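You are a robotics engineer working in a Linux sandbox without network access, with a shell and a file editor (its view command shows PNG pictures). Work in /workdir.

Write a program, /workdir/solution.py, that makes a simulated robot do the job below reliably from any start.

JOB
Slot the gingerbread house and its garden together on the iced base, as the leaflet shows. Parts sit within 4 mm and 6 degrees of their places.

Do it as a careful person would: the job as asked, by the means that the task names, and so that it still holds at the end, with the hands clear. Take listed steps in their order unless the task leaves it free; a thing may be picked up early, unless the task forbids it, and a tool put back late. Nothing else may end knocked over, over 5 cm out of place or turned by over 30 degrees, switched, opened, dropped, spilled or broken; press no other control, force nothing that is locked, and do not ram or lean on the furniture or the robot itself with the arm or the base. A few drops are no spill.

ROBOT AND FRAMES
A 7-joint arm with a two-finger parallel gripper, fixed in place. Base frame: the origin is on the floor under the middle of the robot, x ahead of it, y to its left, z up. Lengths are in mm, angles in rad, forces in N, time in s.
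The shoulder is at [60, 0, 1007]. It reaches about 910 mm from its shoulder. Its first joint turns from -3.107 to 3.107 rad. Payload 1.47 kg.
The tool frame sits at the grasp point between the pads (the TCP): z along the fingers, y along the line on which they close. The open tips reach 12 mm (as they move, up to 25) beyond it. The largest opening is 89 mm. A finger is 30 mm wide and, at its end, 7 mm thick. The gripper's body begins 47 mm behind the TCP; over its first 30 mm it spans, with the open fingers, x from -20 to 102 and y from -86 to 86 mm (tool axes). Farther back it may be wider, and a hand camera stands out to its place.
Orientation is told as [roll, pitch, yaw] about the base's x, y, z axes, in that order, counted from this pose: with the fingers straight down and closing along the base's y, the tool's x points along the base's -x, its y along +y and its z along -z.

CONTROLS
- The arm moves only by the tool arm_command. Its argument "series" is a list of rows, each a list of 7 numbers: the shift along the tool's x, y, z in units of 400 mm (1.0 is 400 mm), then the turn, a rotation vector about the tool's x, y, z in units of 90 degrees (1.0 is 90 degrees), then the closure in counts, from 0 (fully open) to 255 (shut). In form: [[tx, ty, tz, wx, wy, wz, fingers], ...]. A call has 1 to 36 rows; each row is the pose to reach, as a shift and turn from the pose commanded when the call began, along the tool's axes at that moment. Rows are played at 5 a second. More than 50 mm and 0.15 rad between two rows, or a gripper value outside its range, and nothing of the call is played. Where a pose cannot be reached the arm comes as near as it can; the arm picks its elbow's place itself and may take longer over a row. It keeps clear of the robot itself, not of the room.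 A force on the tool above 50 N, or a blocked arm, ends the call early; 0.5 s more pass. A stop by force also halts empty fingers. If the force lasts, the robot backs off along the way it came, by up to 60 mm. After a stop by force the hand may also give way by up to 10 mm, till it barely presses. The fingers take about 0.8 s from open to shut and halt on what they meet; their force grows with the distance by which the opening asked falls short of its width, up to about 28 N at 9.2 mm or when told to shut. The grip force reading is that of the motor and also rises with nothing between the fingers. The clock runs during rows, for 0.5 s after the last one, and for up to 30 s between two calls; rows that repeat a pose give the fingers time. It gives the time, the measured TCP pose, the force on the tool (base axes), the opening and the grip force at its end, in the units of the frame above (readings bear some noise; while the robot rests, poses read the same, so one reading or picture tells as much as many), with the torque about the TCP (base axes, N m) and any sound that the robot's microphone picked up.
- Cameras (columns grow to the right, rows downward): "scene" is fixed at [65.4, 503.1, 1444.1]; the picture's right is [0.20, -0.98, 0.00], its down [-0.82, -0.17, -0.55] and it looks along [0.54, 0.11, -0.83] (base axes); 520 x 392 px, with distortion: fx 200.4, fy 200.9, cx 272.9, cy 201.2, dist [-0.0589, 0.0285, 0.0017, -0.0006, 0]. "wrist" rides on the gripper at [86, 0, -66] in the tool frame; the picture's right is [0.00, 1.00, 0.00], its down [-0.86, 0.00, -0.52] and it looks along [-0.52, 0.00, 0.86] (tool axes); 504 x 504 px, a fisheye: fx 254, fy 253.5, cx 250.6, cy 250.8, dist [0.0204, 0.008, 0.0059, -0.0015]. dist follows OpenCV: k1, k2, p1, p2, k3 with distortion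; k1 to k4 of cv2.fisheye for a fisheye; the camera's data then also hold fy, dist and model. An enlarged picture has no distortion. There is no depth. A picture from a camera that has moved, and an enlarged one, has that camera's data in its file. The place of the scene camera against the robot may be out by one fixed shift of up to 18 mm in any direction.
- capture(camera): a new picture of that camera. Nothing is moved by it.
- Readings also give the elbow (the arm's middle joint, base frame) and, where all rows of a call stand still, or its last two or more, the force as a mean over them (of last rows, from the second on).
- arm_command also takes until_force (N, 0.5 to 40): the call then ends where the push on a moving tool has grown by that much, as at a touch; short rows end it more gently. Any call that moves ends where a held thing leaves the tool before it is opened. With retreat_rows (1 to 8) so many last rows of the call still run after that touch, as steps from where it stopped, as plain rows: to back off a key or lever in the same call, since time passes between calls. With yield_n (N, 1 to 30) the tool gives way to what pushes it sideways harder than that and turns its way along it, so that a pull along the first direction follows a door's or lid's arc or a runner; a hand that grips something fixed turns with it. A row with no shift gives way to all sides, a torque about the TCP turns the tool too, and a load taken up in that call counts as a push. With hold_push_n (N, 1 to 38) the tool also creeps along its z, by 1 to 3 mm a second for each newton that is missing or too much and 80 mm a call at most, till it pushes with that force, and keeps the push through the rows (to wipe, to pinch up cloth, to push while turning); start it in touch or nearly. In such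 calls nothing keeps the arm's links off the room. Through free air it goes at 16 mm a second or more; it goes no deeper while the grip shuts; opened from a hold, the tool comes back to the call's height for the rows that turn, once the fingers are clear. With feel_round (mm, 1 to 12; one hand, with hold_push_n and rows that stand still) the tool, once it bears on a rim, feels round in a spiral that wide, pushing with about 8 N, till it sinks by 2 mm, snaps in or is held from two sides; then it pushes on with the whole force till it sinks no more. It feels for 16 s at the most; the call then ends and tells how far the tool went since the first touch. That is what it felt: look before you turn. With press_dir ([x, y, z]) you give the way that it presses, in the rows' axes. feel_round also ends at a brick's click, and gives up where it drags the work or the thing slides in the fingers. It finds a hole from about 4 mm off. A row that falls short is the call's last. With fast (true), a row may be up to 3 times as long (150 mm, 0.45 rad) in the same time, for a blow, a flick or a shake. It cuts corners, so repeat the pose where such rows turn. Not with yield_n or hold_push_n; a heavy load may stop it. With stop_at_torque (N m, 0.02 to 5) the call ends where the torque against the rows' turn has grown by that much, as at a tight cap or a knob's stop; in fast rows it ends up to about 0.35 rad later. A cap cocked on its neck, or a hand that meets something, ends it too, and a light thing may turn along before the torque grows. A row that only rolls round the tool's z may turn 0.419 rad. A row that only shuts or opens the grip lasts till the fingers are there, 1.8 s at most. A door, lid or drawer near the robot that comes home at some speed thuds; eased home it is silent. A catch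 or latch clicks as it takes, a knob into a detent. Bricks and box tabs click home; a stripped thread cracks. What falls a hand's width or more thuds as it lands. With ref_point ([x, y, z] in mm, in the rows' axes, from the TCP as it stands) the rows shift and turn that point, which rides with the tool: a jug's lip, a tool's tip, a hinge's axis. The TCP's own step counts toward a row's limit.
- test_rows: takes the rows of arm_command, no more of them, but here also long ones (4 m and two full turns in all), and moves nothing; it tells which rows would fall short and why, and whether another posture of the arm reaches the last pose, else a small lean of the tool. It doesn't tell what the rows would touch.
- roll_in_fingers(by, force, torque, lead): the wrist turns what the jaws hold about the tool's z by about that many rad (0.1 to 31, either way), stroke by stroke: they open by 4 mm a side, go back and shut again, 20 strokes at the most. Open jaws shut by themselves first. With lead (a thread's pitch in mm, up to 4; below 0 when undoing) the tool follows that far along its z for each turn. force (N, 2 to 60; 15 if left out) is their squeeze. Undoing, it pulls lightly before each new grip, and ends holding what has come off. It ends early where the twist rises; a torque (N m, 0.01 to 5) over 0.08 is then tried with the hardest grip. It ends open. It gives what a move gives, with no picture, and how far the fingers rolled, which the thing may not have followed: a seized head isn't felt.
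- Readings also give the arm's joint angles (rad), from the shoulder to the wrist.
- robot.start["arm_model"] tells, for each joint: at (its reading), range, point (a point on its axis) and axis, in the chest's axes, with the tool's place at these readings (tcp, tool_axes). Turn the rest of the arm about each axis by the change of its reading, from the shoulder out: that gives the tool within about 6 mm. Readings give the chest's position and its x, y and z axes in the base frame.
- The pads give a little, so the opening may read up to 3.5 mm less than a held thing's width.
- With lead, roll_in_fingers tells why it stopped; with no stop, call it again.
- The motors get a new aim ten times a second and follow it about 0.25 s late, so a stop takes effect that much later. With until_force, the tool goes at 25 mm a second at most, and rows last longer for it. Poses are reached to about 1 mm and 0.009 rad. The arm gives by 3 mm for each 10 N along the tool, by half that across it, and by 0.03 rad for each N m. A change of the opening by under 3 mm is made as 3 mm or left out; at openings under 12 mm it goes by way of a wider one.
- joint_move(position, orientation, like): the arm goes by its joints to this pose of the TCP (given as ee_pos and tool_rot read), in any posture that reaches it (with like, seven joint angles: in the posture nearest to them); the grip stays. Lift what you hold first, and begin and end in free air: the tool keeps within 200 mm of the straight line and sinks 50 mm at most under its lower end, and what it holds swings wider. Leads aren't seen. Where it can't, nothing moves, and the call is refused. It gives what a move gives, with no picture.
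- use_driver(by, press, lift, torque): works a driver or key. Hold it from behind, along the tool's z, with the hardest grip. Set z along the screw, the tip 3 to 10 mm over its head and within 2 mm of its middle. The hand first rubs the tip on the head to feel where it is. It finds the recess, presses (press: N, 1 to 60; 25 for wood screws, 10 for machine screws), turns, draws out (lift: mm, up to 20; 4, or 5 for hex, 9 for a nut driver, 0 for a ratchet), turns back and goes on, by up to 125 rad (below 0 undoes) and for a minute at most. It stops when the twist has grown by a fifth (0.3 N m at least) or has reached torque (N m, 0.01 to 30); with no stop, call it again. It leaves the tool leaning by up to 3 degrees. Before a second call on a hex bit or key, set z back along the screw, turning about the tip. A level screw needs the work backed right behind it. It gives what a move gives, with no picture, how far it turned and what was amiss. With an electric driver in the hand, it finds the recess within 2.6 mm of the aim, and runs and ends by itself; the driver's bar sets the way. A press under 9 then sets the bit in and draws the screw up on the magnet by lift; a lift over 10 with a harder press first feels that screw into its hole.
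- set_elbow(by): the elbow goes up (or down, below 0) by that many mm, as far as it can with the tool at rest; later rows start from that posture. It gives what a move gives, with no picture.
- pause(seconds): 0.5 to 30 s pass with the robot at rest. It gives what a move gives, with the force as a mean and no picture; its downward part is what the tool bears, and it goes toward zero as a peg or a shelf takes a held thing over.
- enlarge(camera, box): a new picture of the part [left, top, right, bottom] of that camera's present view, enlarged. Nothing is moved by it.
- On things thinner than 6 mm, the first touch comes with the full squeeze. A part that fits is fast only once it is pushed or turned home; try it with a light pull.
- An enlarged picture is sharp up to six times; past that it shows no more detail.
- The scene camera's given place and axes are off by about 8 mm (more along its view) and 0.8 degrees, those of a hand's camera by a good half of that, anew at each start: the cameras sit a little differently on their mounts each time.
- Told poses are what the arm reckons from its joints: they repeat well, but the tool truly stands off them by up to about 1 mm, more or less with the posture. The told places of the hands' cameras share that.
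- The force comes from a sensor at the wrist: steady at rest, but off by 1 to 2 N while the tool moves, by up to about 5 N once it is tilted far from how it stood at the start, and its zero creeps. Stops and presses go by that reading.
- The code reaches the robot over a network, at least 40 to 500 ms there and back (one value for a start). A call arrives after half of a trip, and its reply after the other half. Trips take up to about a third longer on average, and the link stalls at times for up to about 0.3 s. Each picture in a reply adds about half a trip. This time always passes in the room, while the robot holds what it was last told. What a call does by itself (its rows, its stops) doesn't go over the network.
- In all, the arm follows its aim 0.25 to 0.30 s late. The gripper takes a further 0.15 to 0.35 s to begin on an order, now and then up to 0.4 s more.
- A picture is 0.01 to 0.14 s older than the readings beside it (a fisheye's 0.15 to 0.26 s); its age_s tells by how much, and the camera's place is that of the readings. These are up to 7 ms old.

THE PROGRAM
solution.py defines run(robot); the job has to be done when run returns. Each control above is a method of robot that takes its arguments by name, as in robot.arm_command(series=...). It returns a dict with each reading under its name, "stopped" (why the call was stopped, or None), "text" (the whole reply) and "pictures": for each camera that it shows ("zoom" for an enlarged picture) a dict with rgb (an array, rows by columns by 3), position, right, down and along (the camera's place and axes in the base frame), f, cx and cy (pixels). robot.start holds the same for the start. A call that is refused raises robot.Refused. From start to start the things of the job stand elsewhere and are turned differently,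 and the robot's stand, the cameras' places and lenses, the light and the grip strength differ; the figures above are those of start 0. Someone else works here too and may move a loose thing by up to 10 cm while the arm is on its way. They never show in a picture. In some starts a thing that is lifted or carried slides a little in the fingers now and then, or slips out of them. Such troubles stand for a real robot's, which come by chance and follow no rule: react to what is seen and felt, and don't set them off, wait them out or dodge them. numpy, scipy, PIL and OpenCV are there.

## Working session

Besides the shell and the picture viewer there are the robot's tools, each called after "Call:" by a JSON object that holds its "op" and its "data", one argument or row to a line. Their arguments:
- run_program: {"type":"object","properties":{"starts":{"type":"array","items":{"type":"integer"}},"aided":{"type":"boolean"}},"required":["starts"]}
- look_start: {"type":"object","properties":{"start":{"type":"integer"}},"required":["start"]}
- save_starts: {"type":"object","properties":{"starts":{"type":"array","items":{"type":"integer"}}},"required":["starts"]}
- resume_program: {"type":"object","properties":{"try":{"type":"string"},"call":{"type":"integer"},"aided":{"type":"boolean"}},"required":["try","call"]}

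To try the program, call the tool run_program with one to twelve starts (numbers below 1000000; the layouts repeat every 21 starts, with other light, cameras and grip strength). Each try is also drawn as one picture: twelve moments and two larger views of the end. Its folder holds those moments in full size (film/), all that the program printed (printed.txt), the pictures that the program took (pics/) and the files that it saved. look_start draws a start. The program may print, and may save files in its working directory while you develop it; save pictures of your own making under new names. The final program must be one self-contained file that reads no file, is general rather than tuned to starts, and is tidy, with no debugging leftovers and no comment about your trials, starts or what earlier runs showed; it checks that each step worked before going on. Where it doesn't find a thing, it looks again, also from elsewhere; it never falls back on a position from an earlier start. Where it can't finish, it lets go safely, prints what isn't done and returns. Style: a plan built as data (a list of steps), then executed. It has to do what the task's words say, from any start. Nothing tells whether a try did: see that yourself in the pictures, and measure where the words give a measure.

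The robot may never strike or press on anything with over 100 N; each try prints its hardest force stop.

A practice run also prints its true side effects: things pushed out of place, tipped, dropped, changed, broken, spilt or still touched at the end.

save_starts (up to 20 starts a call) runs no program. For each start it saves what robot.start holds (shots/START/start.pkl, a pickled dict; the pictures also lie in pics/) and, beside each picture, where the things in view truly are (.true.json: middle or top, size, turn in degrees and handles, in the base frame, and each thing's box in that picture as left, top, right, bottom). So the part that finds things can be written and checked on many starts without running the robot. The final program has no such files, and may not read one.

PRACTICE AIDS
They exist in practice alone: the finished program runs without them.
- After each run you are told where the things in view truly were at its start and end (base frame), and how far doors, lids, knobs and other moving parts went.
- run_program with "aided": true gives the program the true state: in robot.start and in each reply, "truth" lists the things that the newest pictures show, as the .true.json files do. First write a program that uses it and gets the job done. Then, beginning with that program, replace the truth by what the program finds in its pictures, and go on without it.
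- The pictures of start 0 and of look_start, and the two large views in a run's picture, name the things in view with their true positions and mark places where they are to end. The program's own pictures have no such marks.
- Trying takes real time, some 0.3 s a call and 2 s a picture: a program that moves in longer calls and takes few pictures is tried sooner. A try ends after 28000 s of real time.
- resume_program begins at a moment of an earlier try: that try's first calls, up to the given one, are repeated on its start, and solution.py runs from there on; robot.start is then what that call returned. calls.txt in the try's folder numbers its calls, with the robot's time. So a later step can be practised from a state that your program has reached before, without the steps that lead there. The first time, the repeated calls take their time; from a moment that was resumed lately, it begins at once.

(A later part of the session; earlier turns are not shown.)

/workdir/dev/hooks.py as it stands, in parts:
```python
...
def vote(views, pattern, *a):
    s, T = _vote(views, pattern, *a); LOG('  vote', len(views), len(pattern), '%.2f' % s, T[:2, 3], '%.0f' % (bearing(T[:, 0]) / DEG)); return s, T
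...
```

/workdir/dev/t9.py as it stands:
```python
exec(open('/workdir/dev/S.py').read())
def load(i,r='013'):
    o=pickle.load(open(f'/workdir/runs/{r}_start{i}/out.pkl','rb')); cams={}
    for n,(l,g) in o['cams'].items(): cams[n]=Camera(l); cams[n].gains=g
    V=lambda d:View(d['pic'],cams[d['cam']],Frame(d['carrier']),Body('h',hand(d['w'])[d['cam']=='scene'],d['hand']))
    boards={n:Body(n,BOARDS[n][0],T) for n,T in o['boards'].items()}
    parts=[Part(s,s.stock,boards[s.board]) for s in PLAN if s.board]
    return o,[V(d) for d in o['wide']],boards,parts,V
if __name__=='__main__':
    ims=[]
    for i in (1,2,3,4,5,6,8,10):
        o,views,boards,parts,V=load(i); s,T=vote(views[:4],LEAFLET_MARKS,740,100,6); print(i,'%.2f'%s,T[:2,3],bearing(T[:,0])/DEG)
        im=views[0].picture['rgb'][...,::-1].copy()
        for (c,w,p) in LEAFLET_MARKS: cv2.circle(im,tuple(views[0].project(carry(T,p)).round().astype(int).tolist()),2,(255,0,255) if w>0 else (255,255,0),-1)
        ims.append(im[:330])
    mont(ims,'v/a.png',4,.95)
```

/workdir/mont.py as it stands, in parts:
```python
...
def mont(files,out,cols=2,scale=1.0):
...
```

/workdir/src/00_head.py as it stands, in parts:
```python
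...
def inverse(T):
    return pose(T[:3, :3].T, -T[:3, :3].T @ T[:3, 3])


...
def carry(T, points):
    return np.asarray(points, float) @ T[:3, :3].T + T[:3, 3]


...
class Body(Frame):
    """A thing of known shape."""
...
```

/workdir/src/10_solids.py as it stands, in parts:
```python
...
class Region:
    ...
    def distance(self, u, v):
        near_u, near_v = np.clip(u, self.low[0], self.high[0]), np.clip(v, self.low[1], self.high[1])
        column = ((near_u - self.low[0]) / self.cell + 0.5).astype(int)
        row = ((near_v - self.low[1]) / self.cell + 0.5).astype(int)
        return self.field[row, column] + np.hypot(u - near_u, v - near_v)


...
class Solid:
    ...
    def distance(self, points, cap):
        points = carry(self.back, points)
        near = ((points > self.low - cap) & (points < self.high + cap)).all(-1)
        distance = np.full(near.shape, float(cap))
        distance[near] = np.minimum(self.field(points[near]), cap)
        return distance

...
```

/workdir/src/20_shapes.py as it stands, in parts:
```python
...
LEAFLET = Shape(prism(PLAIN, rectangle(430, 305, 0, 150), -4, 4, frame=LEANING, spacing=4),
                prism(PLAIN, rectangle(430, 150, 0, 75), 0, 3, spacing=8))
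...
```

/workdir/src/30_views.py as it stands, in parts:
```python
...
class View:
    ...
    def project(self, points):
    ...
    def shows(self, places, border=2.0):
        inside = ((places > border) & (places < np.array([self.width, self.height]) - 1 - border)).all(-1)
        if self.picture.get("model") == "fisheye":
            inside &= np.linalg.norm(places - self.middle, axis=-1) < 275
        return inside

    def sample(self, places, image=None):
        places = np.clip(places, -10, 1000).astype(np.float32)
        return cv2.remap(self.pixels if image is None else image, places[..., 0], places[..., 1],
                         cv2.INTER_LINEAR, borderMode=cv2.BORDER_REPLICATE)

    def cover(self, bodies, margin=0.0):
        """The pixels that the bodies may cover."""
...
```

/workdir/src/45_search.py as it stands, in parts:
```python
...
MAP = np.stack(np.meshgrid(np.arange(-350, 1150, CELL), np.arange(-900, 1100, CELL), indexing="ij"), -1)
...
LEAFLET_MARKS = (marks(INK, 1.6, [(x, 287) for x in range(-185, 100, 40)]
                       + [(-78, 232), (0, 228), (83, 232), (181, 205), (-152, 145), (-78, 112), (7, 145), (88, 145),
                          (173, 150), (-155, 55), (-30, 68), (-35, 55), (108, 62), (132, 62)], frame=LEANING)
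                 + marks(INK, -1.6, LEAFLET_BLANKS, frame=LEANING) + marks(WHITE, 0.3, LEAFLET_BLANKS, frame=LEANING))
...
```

View /workdir/v/a.png

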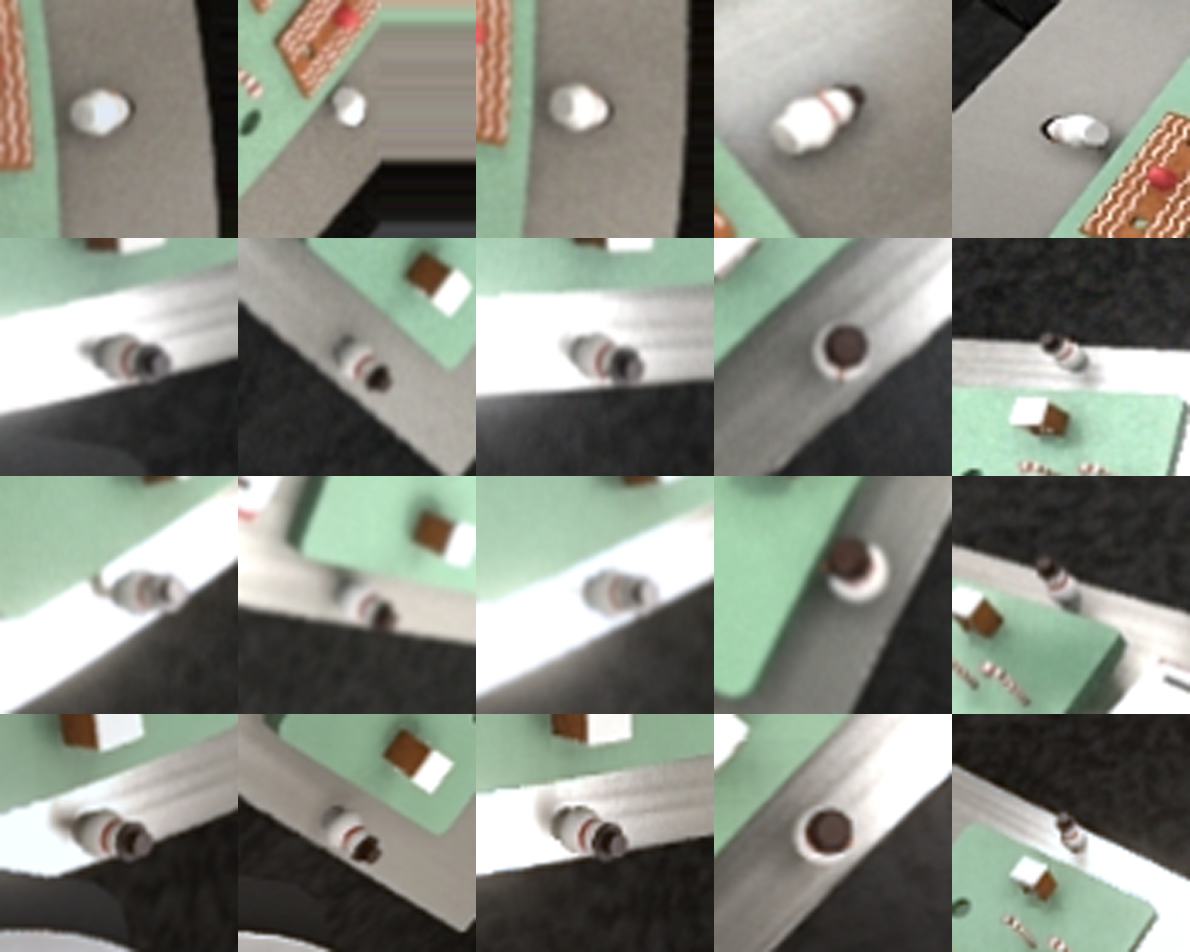

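```bash
cd /workdir && cat > /tmp/t.py <<'E'
__name__='x'; exec(open('/workdir/dev/t9.py').read())
from scipy.ndimage import maximum_filter
truth={1:(380,322),2:(765,70),3:(552,3),4:(578,-405),5:(548,-372),6:(545,-365),8:(590,-100),10:(534,-46)}
ims=[]
for i in (1,2,3,4,5,6,8,10):
    o,views,boards,parts,V=load(i); s,T=vote(views[:4],LEAFLET_MARKS,740,100,6); tz=o['table'][2,3]
    leaf=Body('l',LEAFLET,T); known=list(boards.values())+[leaf]
    P=np.concatenate([MAP,np.full(MAP.shape[:2]+(1,),tz+10)],-1)
    ok=np.min([b.shape.distance(carry(inverse(b.pose),P),30)-(20 if b is leaf else 0) for b in known],0)>8
    r=np.hypot(MAP[...,0]-60,MAP[...,1]); ok&=(r>250)&(r<950)
    tot=0; cnt=0
    for v in views[:4]:
        pl=v.project(P+[0,0,18]); px=np.log(v.sample(pl)+.15)
        m=v.shows(pl,8)&(v.sample(pl,v.cover(list(boards.values())+parts+[v.hand],4)|v.cover([leaf],20))==0)
        m=cv2.erode(np.uint8(m),np.ones((3,3)))
        gx,gy=np.gradient(px,axis=(0,1)); n=np.sqrt((gx*gx+gy*gy).sum(-1,keepdims=True)); k=m[...,None]/np.maximum(n,.35)*.35; gx,gy=gx*k,gy*k
        a,b,c=(cv2.GaussianBlur(np.float32(x.sum(-1)),None,3.5) for x in (gx*gx,gx*gy,gy*gy))
        e=np.sqrt(np.maximum((a+c)/2-np.hypot((a-c)/2,b),0)); w=cv2.GaussianBlur(np.float32(m),None,3.5)
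        tot=tot+e; cnt=cnt+w
    s=tot/(cnt+1)*ok; pk=np.argwhere((s==maximum_filter(s,19))&(s>0.02)); pk=pk[np.argsort(-s[tuple(pk.T)])][:6]
    print(i,truth[i],[(*MAP[tuple(p)].astype(int).tolist(),round(float(s[tuple(p)]),3)) for p in pk])
    ims.append(np.uint8(np.clip(s[::-1,::-1,None]*[1800]*3 if 0 else np.repeat(s[::-1,::-1,None],3,2)*1800,0,255)))
mont(ims,'v/a.png',4,.8)
E
python3 /tmp/t.py
```

```text
1 (380, 322) [(386, 312, 0.132), (730, -124, 0.094), (998, 132, 0.084), (-258, 856, 0.071), (858, -176, 0.07), (-154, 756, 0.07)]
2 (765, 70) [(734, 108, 0.111), (950, 72, 0.089), (694, -156, 0.087), (982, 120, 0.074), (-186, 740, 0.073), (-290, 824, 0.07)]
3 (552, 3) [(550, 4, 0.113), (734, -192, 0.108), (-142, 680, 0.082), (74, 932, 0.081), (98, 252, 0.073), (982, 24, 0.07)]
4 (578, -405) [(578, -416, 0.126), (338, -548, 0.083), (410, -568, 0.075), (718, -576, 0.074), (718, -676, 0.071), (362, 788, 0.07)]
5 (548, -372) [(558, -376, 0.133), (294, -672, 0.086), (294, -504, 0.086), (710, -524, 0.08), (318, 852, 0.074), (706, -632, 0.073)]
6 (545, -365) [(546, -380, 0.125), (718, -520, 0.081), (294, -500, 0.077), (298, -652, 0.076), (718, -620, 0.076), (310, 748, 0.072)]
8 (590, -100) [(602, -96, 0.125), (830, -372, 0.087), (6, 580, 0.08), (158, 880, 0.078), (-34, 512, 0.077), (226, 804, 0.076)]
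10 (534, -46) [(530, -44, 0.124), (-110, 676, 0.081), (-134, 616, 0.078), (102, 884, 0.077), (162, 932, 0.071), (-178, 748, 0.07)]
```

```bash
cd /workdir && ls -la . src dev && wc -l src/* && cat build.sh && cat src/00_head.py src/10_solids.py src/20_shapes.py
```

```text
.:
total 132
drwxr-xr-x  9 agent agent  4096 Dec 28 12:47 .
drwxr-xr-x 22 root  root   4096 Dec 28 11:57 ..
-rwxr-xr-x  1 agent agent   101 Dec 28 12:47 build.sh
drwxr-xr-x  2 agent agent  4096 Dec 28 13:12 dev
-rw-r--r--  1 agent agent   619 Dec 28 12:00 mont.py
drwxr-xr-x  2 agent agent  4096 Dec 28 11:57 pics
drwxr-xr-x 23 agent agent  4096 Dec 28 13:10 runs
drwxr-xr-x 13 agent agent  4096 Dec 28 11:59 shots
-rw-r--r--  1 agent agent 88422 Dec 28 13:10 solution.py
drwxr-xr-x  2 agent agent  4096 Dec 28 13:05 src
drwxr-xr-x  3 agent agent  4096 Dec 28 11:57 start0
drwxr-xr-x  2 agent agent  4096 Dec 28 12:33 v

dev:
total 128
drwxr-xr-x 2 agent agent 4096 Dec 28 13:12 .
drwxr-xr-x 9 agent agent 4096 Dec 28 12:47 ..
-rw-r--r-- 1 agent agent 2437 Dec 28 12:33 S.py
-rw-r--r-- 1 agent agent 3792 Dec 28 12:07 ba0.py
-rw-r--r-- 1 agent agent  172 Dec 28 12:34 ed.py
-rw-r--r-- 1 agent agent 5223 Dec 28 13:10 hooks.py
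-rw-r--r-- 1 agent agent 2433 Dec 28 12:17 kin.py
-rw-r--r-- 1 agent agent  671 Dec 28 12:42 lay.py
-rw-r--r-- 1 agent agent 4233 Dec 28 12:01 lib0.py
-rw-r--r-- 1 agent agent  742 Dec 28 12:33 t1.py
-rw-r--r-- 1 agent agent 1666 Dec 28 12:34 t2.py
-rw-r--r-- 1 agent agent 2457 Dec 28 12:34 t3.py
-rw-r--r-- 1 agent agent 2432 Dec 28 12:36 t4.py
-rw-r--r-- 1 agent agent 1311 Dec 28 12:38 t5.py
-rw-r--r-- 1 agent agent 1922 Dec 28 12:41 t6.py
-rw-r--r-- 1 agent agent  849 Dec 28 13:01 t7.py
-rw-r--r-- 1 agent agent  857 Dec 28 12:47 t8.py
-rw-r--r-- 1 agent agent  989 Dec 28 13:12 t9.py
-rw-r--r-- 1 agent agent 1843 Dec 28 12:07 util.py
-rw-r--r-- 1 agent agent 1300 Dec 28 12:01 x1.py
-rw-r--r-- 1 agent agent 1151 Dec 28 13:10 x10.py
-rw-r--r-- 1 agent agent 1263 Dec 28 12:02 x2.py
-rw-r--r-- 1 agent agent 1694 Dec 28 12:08 x3.py
-rw-r--r-- 1 agent agent  412 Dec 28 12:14 x4.py
-rw-r--r-- 1 agent agent 1440 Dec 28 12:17 x5.py
-rw-r--r-- 1 agent agent  871 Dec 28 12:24 x6.py
-rw-r--r-- 1 agent agent 1796 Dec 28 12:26 x7.py
-rw-r--r-- 1 agent agent 1317 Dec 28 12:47 x8.py
-rw-r--r-- 1 agent agent 1451 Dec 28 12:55 x9.py
-rw-r--r-- 1 agent agent 1439 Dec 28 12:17 xh.py

src:
total 108
drwxr-xr-x 2 agent agent  4096 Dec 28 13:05 .
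drwxr-xr-x 9 agent agent  4096 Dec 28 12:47 ..
-rw-r--r-- 1 agent agent  2900 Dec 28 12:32 00_head.py
-rw-r--r-- 1 agent agent  8870 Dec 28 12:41 10_solids.py
-rw-r--r-- 1 agent agent  5232 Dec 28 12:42 20_shapes.py
-rw-r--r-- 1 agent agent  5317 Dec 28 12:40 30_views.py
-rw-r--r-- 1 agent agent  7329 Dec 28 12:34 40_fit.py
-rw-r--r-- 1 agent agent  8024 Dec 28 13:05 45_search.py
-rw-r--r-- 1 agent agent 10187 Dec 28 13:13 50_arm.py
-rw-r--r-- 1 agent agent  3964 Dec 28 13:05 60_plan.py
-rw-r--r-- 1 agent agent  5516 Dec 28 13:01 65_grips.py
-rw-r--r-- 1 agent agent 17830 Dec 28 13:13 70_scene.py
-rw-r--r-- 1 agent agent  7217 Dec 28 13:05 80_build.py
  112 src/00_head.py
  174 src/10_solids.py
  103 src/20_shapes.py
  120 src/30_views.py
  126 src/40_fit.py
  134 src/45_search.py
  205 src/50_arm.py
   81 src/60_plan.py
  107 src/65_grips.py
  335 src/70_scene.py
  155 src/80_build.py
 1652 total
#!/bin/bash
# build.sh [extra files appended]
cat /workdir/src/[0-9]*.py "$@" > /workdir/solution.py
"""Builds the gingerbread house and its garden on the iced base, in the leaflet's order.

Every thing is known by its shape. It is found by its colours, and its pose is then measured by
fitting its outline to the pictures. Lengths are in mm, angles in rad, poses are 4 x 4 matrices.
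"""

from collections import namedtuple
from functools import lru_cache
from itertools import product

import cv2
import numpy as np
from scipy.ndimage import gaussian_filter1d, uniform_filter1d
from scipy.spatial.transform import Rotation

X, Y, Z = np.eye(3)
DEG = np.pi / 180


# ---------------------------------------------------------------------------------------------
# Poses
# ---------------------------------------------------------------------------------------------

def unit(v):
    v = np.asarray(v, float)
    return v / (np.linalg.norm(v, axis=-1, keepdims=True) + 1e-12)


def pose(rotation=np.eye(3), position=(0, 0, 0)):
    T = np.eye(4)
    T[:3, :3], T[:3, 3] = rotation, position
    return T


def shift(x=0.0, y=0.0, z=0.0):
    return pose(position=(x, y, z))


def turn(axis, angle):
    return pose(Rotation.from_rotvec(np.multiply(axis, angle)).as_matrix())


def spot(x, y, z=0.0, yaw=0.0):
    return shift(x, y, z) @ turn(Z, yaw)


def inverse(T):
    return pose(T[:3, :3].T, -T[:3, :3].T @ T[:3, 3])


def twist(step):
    """The pose given by a shift and a rotation vector."""
    return pose(Rotation.from_rotvec(step[3:]).as_matrix(), step[:3])


def between(A, B):
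    """The shift and the rotation vector from A to B, in A's axes."""
    T = inverse(A) @ B
    return np.r_[T[:3, 3], Rotation.from_matrix(T[:3, :3]).as_rotvec()]


def apart(A, B):
    """The distance and the angle between two poses."""
    step = between(A, B)
    return np.linalg.norm(step[:3]), np.linalg.norm(step[3:])


def carry(T, points):
    return np.asarray(points, float) @ T[:3, :3].T + T[:3, 3]


def bearing(v):
    return np.arctan2(v[1], v[0])


def wrap(angle):
    return (angle + np.pi) % (2 * np.pi) - np.pi


def ramp(value, low, high):
    return np.clip((value - low) / (high - low), 0, 1)


class Frame:
    """A pose that rides on another one."""

    def __init__(self, local, parent=None):
        self.local, self.parent = local, parent

    @property
    def pose(self):
        return self.local if self.parent is None else self.parent.pose @ self.local

    @property
    def position(self):
        return self.pose[:3, 3]

    def put(self, T, parent=None):
        self.local, self.parent = (T if parent is None else inverse(parent.pose) @ T), parent

    def rides_on(self, frame):
        return self is frame or (self.parent is not None and self.parent.rides_on(frame))


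class Body(Frame):
    """A thing of known shape."""

    def __init__(self, name, shape, local, parent=None):
        super().__init__(local, parent)
        self.name, self.shape = name, shape


# ---------------------------------------------------------------------------------------------
# Solids
# ---------------------------------------------------------------------------------------------

Edges = namedtuple("Edges", "points tangents left right colours")


class Region:
    """The signed distance to a flat outline with holes."""

    def __init__(self, outline, holes=()):
        outline = np.array(outline, float)
        self.cell = max(0.2, np.ptp(outline, axis=0).max() / 700)
        self.low, self.high = outline.min(0) - 20, outline.max(0) + 20
        mask = np.zeros(np.ceil((self.high - self.low) / self.cell).astype(int)[::-1] + 1, np.uint8)
        for fill, loop in [(1, outline)] + [(0, hole) for hole in holes]:
            corners = np.round((np.array(loop) - self.low) / self.cell * 16).astype(np.int32)
            cv2.fillPoly(mask, [corners], fill, shift=4)
        outside, inside = (cv2.distanceTransform(m, cv2.DIST_L2, 0) for m in (1 - mask, mask))
        self.field = (outside - inside) * self.cell

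    def distance(self, u, v):
        near_u, near_v = np.clip(u, self.low[0], self.high[0]), np.clip(v, self.low[1], self.high[1])
        column = ((near_u - self.low[0]) / self.cell + 0.5).astype(int)
        row = ((near_v - self.low[1]) / self.cell + 0.5).astype(int)
        return self.field[row, column] + np.hypot(u - near_u, v - near_v)


def loft_edges(rings, colours, spacing, caps=None):
    """Points along the edges of the skin over a stack of rings, with the normals on both sides."""
    onward = np.roll(rings, -1, 1)
    faces = unit(np.cross(onward[:-1] - rings[1:], onward[1:] - rings[:-1]))
    if caps is None:
        caps = unit([-np.cross(rings[0], onward[0]).sum(0), np.cross(rings[-1], onward[-1]).sum(0)])
    bands = np.concatenate([np.broadcast_to(caps[0], faces[:1].shape), faces,
                            np.broadcast_to(caps[1], faces[:1].shape)])
    colours = np.broadcast_to(colours, len(rings))[:, None].repeat(rings.shape[1], 1)
    around, along = (rings, onward, bands[:-1], bands[1:]), (rings[:-1], rings[1:], np.roll(faces, 1, 1), faces)
    start, end, left, right = (np.r_[a.reshape(-1, 3), b.reshape(-1, 3)] for a, b in zip(around, along))
    colours = np.r_[colours.ravel(), colours[:-1].ravel()]
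    counts = np.ceil(np.linalg.norm(end - start, axis=1) / spacing).astype(int)
    edge = np.repeat(np.arange(len(counts)), counts)
    share = (np.arange(len(edge)) - (np.cumsum(counts) - counts)[edge] + 0.5) / counts[edge]
    points = start[edge] + share[:, None] * (end - start)[edge]
    return Edges(points, unit(end - start)[edge], left[edge], right[edge], colours[edge])


def joined(edge_sets):
    return Edges(*(np.concatenate(field) for field in zip(*edge_sets)))


def counterclockwise(loop):
    loop = np.array(loop, float)
    onward = np.roll(loop, -1, 0)
    return loop if (loop[:, 0] * onward[:, 1] - loop[:, 1] * onward[:, 0]).sum() > 0 else loop[::-1]


class Solid:
    """A piece of a shape: its edges, and the signed distance to it."""

    def __init__(self, colour, edges, field, frame, low, high):
        self.colour, self.field, self.frame, self.back = colour, field, frame, inverse(frame)
        self.low, self.high = np.array(low, float), np.array(high, float)
        self.corners = carry(frame, list(product(*zip(low, high))))
        self.edges = Edges(carry(frame, edges.points), *(v @ frame[:3, :3].T for v in edges[1:4]), edges.colours)

    def distance(self, points, cap):
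        points = carry(self.back, points)
        near = ((points > self.low - cap) & (points < self.high + cap)).all(-1)
        distance = np.full(near.shape, float(cap))
        distance[near] = np.minimum(self.field(points[near]), cap)
        return distance

    def hit(self, origin, rays, margin):
        """How far each ray goes till it comes within the margin of the solid."""
        origin, rays = carry(self.back, origin), rays @ self.frame[:3, :3] + 1e-9
        a, b = (self.low - margin - origin) / rays, (self.high + margin - origin) / rays
        enter, leave = np.maximum(np.minimum(a, b).max(1), 0), np.maximum(a, b).min(1)
        depth, through = np.full(len(rays), np.inf), np.flatnonzero(leave > enter)
        if len(through):
            steps = np.linspace(enter[through], leave[through], 40, axis=1)
            inside = self.field(origin + steps[..., None] * rays[through, None]) < margin
            depth[through] = np.where(inside, steps, np.inf).min(1)
        return depth


def prism(colour, outline, bottom, top, holes=(), frame=np.eye(4), spacing=1.5, rims_only=False):
    """An outline drawn out along z. With rims_only it is known by the rims of its top face alone."""
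    region = Region(outline, holes)

    def field(p):
        across, along = region.distance(p[..., 0], p[..., 1]), np.maximum(bottom - p[..., 2], p[..., 2] - top)
        return np.hypot(np.maximum(across, 0), np.maximum(along, 0)) + np.minimum(np.maximum(across, along), 0)

    loops = [counterclockwise(outline)] + [counterclockwise(hole)[::-1] for hole in holes]
    rings = [np.array([np.c_[loop, np.full(len(loop), z)] for z in (bottom, top)]) for loop in loops]
    edges = joined(loft_edges(ring, colour, spacing, (-Z, Z)) for ring in rings)
    if rims_only:
        edges = Edges(*(column[edges.right[:, 2] > 0.9] for column in edges))
        edges = edges._replace(left=0.01 * edges.left - Z)
    return Solid(colour, edges, field, frame, [*loops[0].min(0), bottom], [*loops[0].max(0), top])


def lathe(colour, profile, frame=np.eye(4), sides=24, spacing=2.0):
    """The solid swept by a profile of (radius, height), listed from the bottom up."""
    region = Region(mirrored(profile))
    rings = np.array([np.c_[circle(r, count=sides), np.full(sides, z)] for r, z in profile])
    return Solid(colour, loft_edges(rings, colour, spacing),
                 lambda p: region.distance(np.hypot(p[..., 0], p[..., 1]), p[..., 2]),
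                 frame, rings.min((0, 1)), rings.max((0, 1)))


def circle(radius, x=0.0, y=0.0, count=24, first=0.0, last=None):
    angles = np.linspace(0, 2 * np.pi, count, endpoint=False) if last is None else np.linspace(first, last, count)
    return np.c_[x + radius * np.cos(angles), y + radius * np.sin(angles)]


def rectangle(length, width, x=0.0, y=0.0, corner=0.0):
    return np.concatenate([
        circle(corner, x + sx * (length / 2 - corner), y + sy * (width / 2 - corner),
               5 if corner else 1, k * np.pi / 2, (k + 1) * np.pi / 2)
        for k, (sx, sy) in enumerate([(1, 1), (-1, 1), (-1, -1), (1, -1)])])


def mirrored(half):
    """The whole outline from its right half, listed from the bottom up."""
    half = np.array(half, float)
    return np.r_[half, half[half[:, 0] > 0][::-1] * (-1, 1)]


class Shape:
    """A union of solids."""

    def __init__(self, *solids):
        self.solids = solids
        self.low = np.min([solid.corners.min(0) for solid in solids], 0)
        self.high = np.max([solid.corners.max(0) for solid in solids], 0)
        self.centre, self.radius = (self.low + self.high) / 2, np.linalg.norm(self.high - self.low) / 2
        edges = joined(solid.edges for solid in solids)
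        on_skin = np.abs(self.distance(edges.points)) < 0.7
        self.edges = Edges(*(field[on_skin] for field in edges))
        _, sparse = np.unique(np.round(self.edges.points / 3), axis=0, return_index=True)
        self.points = self.edges.points[sparse]

    def distance(self, points, cap=3.0):
        """The signed distance of the points, told up to the cap."""
        near = ((points > self.low - cap) & (points < self.high + cap)).all(-1)
        distance = np.full(near.shape, float(cap))
        if near.any():
            distance[near] = np.min([solid.distance(points[near], cap) for solid in self.solids], 0)
        return distance


def carry_many(poses, points):
    return points @ poses[:, :3, :3].transpose(0, 2, 1) + poses[:, None, :3, 3]


def clearance(shape, poses, bodies, cap):
    """The least distance from the bodies of a shape at each of the poses, told up to the cap."""
    poses = np.reshape(poses, (-1, 4, 4))
    least = np.full(len(poses), float(cap))
    for body in bodies:
        there = inverse(body.pose) @ poses
        back = np.linalg.inv(there)
        near = least > -1
        for one, other, placed in ((shape, body.shape, there), (body.shape, shape, back)):
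            corners = carry_many(placed, np.array(list(product(*zip(one.low, one.high)))))
            near &= ((corners.min(1) < other.high + cap) & (corners.max(1) > other.low - cap)).all(1)
        for one, other, placed in ((shape, body.shape, there), (body.shape, shape, back)):
            if near.any():
                least[near] = np.minimum(least[near], other.distance(carry_many(placed[near], one.points), cap).min(1))
    return least


# ---------------------------------------------------------------------------------------------
# The kit, and the hand
# ---------------------------------------------------------------------------------------------

BROWN, CHOCOLATE, DARK_GREEN, LIGHT_GREEN, RED, WHITE, MINT, ORANGE, INK, PLAIN = range(10)

THICK = 6.0
PLAY = 1.2
BOARD = 20.0
DEPTH = 11.0
SLOPE = np.arctan(0.8)
UPRIGHT = turn(X, np.pi / 2)
SIDEWAYS = pose(np.c_[Y, Z, X])


def plate(colour, half):
    """A flat part that stands on the origin, along x."""
    return Shape(prism(colour, mirrored(half), -THICK / 2, THICK / 2, frame=UPRIGHT))


def slot(length, x, y):
    return rectangle(length + 1.6, THICK + PLAY, x, y)


def slot_across(length, x, y):
    return rectangle(THICK + PLAY, length + 1.6, x, y)


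def iced_base():
    holes = [slot(30, 0, -12), circle(12.25, -112, 70), slot(120, 0, 0), slot(120, 0, 80)]
    for side in (-1, 1):
        holes += [slot_across(112, 45 * side, 40), slot(70, 78 * side, -94), circle(4.5, 34 * side, -58),
                  slot(30, 102 * side, -35), slot_across(30, 102 * side, -35)]
    return Shape(prism(WHITE, rectangle(268, 218, corner=15), -DEPTH, 0, holes, spacing=2, rims_only=True),
                 prism(PLAIN, rectangle(280, 230), -BOARD, -DEPTH, spacing=5),
                 *(prism(BROWN, circle(8, 0, -32 - 21 * k), 0, 0.8) for k in range(4)))


def candy_cane():
    path = np.r_[np.linspace((0, 0), (0, 53), 14), circle(9, 9, 53, 8, np.pi, 0)[1:], [(18, 49)]]
    stripes = []
    for k, (start, end) in enumerate(zip(path, path[1:])):
        frame = shift(start[0], 0, start[1]) @ turn(Y, np.arctan2(*(end - start)))
        stripes.append(lathe(RED if k % 2 else WHITE, [(4, 0), (4, np.linalg.norm(end - start))], frame, 16, 1.1))
    return Shape(*stripes)


def sugar_snowman():
    return Shape(
        lathe(WHITE, [(11.5, 0), (11.5, 10), (14, 12.5), (15, 16.5), (14.2, 21.5), (12, 26), (9.5, 29)]),
        lathe(RED, [(10.2, 29), (10.8, 30.5), (10.2, 32)]),
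        lathe(WHITE, [(9, 32), (10.6, 35), (11, 38), (10.4, 41.5), (8.5, 45)]),
        lathe(CHOCOLATE, [(11.7, 45), (11.7, 47)]),
        lathe(CHOCOLATE, [(7, 47), (7, 57)]),
        lathe(ORANGE, [(1.3, 10), (1.3, 15)], shift(z=38) @ UPRIGHT, 12, 0.7))


TREE = [(15, 0), (15, 12), (27, 12), (16.7, 31), (22.7, 31), (12.3, 49), (17.4, 49)]
WALL = plate(BROWN, [(56, 0), (56, 62), (45, 62), (43.6, 59), (43.6, 31), (36.4, 31), (36.4, 59), (35, 62)])
GABLE = plate(BROWN, [(40, 0), (41.4, 3), (41.4, 32), (48.6, 32), (48.6, 3), (50, 0), (60, 0), (60, 60), (41, 75.2),
                      (45, 80.2), (45.3, 83.2), (37.2, 89.7), (34.2, 88.8), (30.1, 83.9), (0, 108)])
DOOR = plate(CHOCOLATE, np.r_[[(15, 0)], circle(15, 0, 34, 5, 0, np.pi / 2).round(6)])
FENCE = plate(BROWN, [(35, 0), (35, 29.6), (28, 36.4), (21, 29.5), (14, 36.4), (7, 29.5), (0, 36.4)])
DARK_TREE = plate(DARK_GREEN, TREE + [(6.7, 66), (5, 66), (3.6, 63), (3.6, 33)])
LIGHT_TREE = plate(LIGHT_GREEN, [(3.6, 34.6), (3.6, 3), (5, 0)] + TREE + [(0, 76)])
ROOF = Shape(prism(BROWN, rectangle(90, 124), 0, THICK, [rectangle(16, 8, 0, y) for y in (-40, 40)]),
             lathe(RED, [(9, 6), (9, 16), (7.5, 20.5), (4.5, 23), (0.5, 24)]))
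CHIMNEY = Shape(prism(BROWN, mirrored([(0, 12), (14.6, 0.3), (15, 1), (15, 38)]), -13, 13, frame=UPRIGHT),
                prism(WHITE, rectangle(31.6, 27.6, corner=1.5), 38, 40.5))
CANE = candy_cane()
SNOWMAN = sugar_snowman()
BASE = iced_base()
RACK = Shape(prism(WHITE, rectangle(272, 300, 0, -115, 12), -BOARD, 0, spacing=3, rims_only=True))
TRAY = Shape(prism(MINT, rectangle(271, 300, 0, -68, 12), -BOARD, 0, spacing=3, rims_only=True))
LEANING = turn(X, 60 * DEG)
LEAFLET = Shape(prism(PLAIN, rectangle(430, 305, 0, 150), -4, 4, frame=LEANING, spacing=4),
                prism(PLAIN, rectangle(430, 150, 0, 75), 0, 3, spacing=8))
TABLE = Shape(prism(PLAIN, rectangle(3000, 3000), -40, 0, spacing=3000))


def fingertip(opening):
    return np.interp(opening, [22, 47, 70, 89], [25, 23.5, 19, 12])


@lru_cache(maxsize=None)
def hand(opening):
    """The gripper, the hand camera and the wrist, in the tool frame."""
    pad, tip = opening / 2, fingertip(opening)
    knuckle = np.interp(opening, [0, 22, 47, 89], [53, 62, 73, 86])
    solids = [prism(PLAIN, mirrored([(22, -45), (26, -52), (38, -110), (38, -165)]), -54, 54, frame=UPRIGHT, spacing=3),
              prism(PLAIN, rectangle(24, 30, -47), -125, -82, spacing=3),
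              lathe(PLAIN, [(46, -300), (46, -165)], spacing=6)]
    for side in (-1, 1):
        links = [(pad + 1, tip - 40), (pad + 16, tip - 38), (pad + 22, tip - 44), (knuckle - 6, tip - 62),
                 (knuckle, tip - 68), (knuckle, tip - 80), (pad + 1, tip - 80)]
        solids += [prism(PLAIN, rectangle(30, 7, 0, side * (pad + 3.5)), tip - 40, tip, spacing=3),
                   prism(PLAIN, rectangle(20, 7, 0, side * (pad + 10.5)), tip - 45, tip - 8, spacing=3),
                   prism(PLAIN, np.multiply(links, (side, 1)), -18, 18, frame=SIDEWAYS, spacing=3)]
    camera = prism(PLAIN, [(30, -135), (30, -100), (74, -66), (100, -62), (111, -75), (111, -110)], -18, 18,
                   frame=UPRIGHT, spacing=3)
    return Shape(*solids), Shape(*solids, camera)
```

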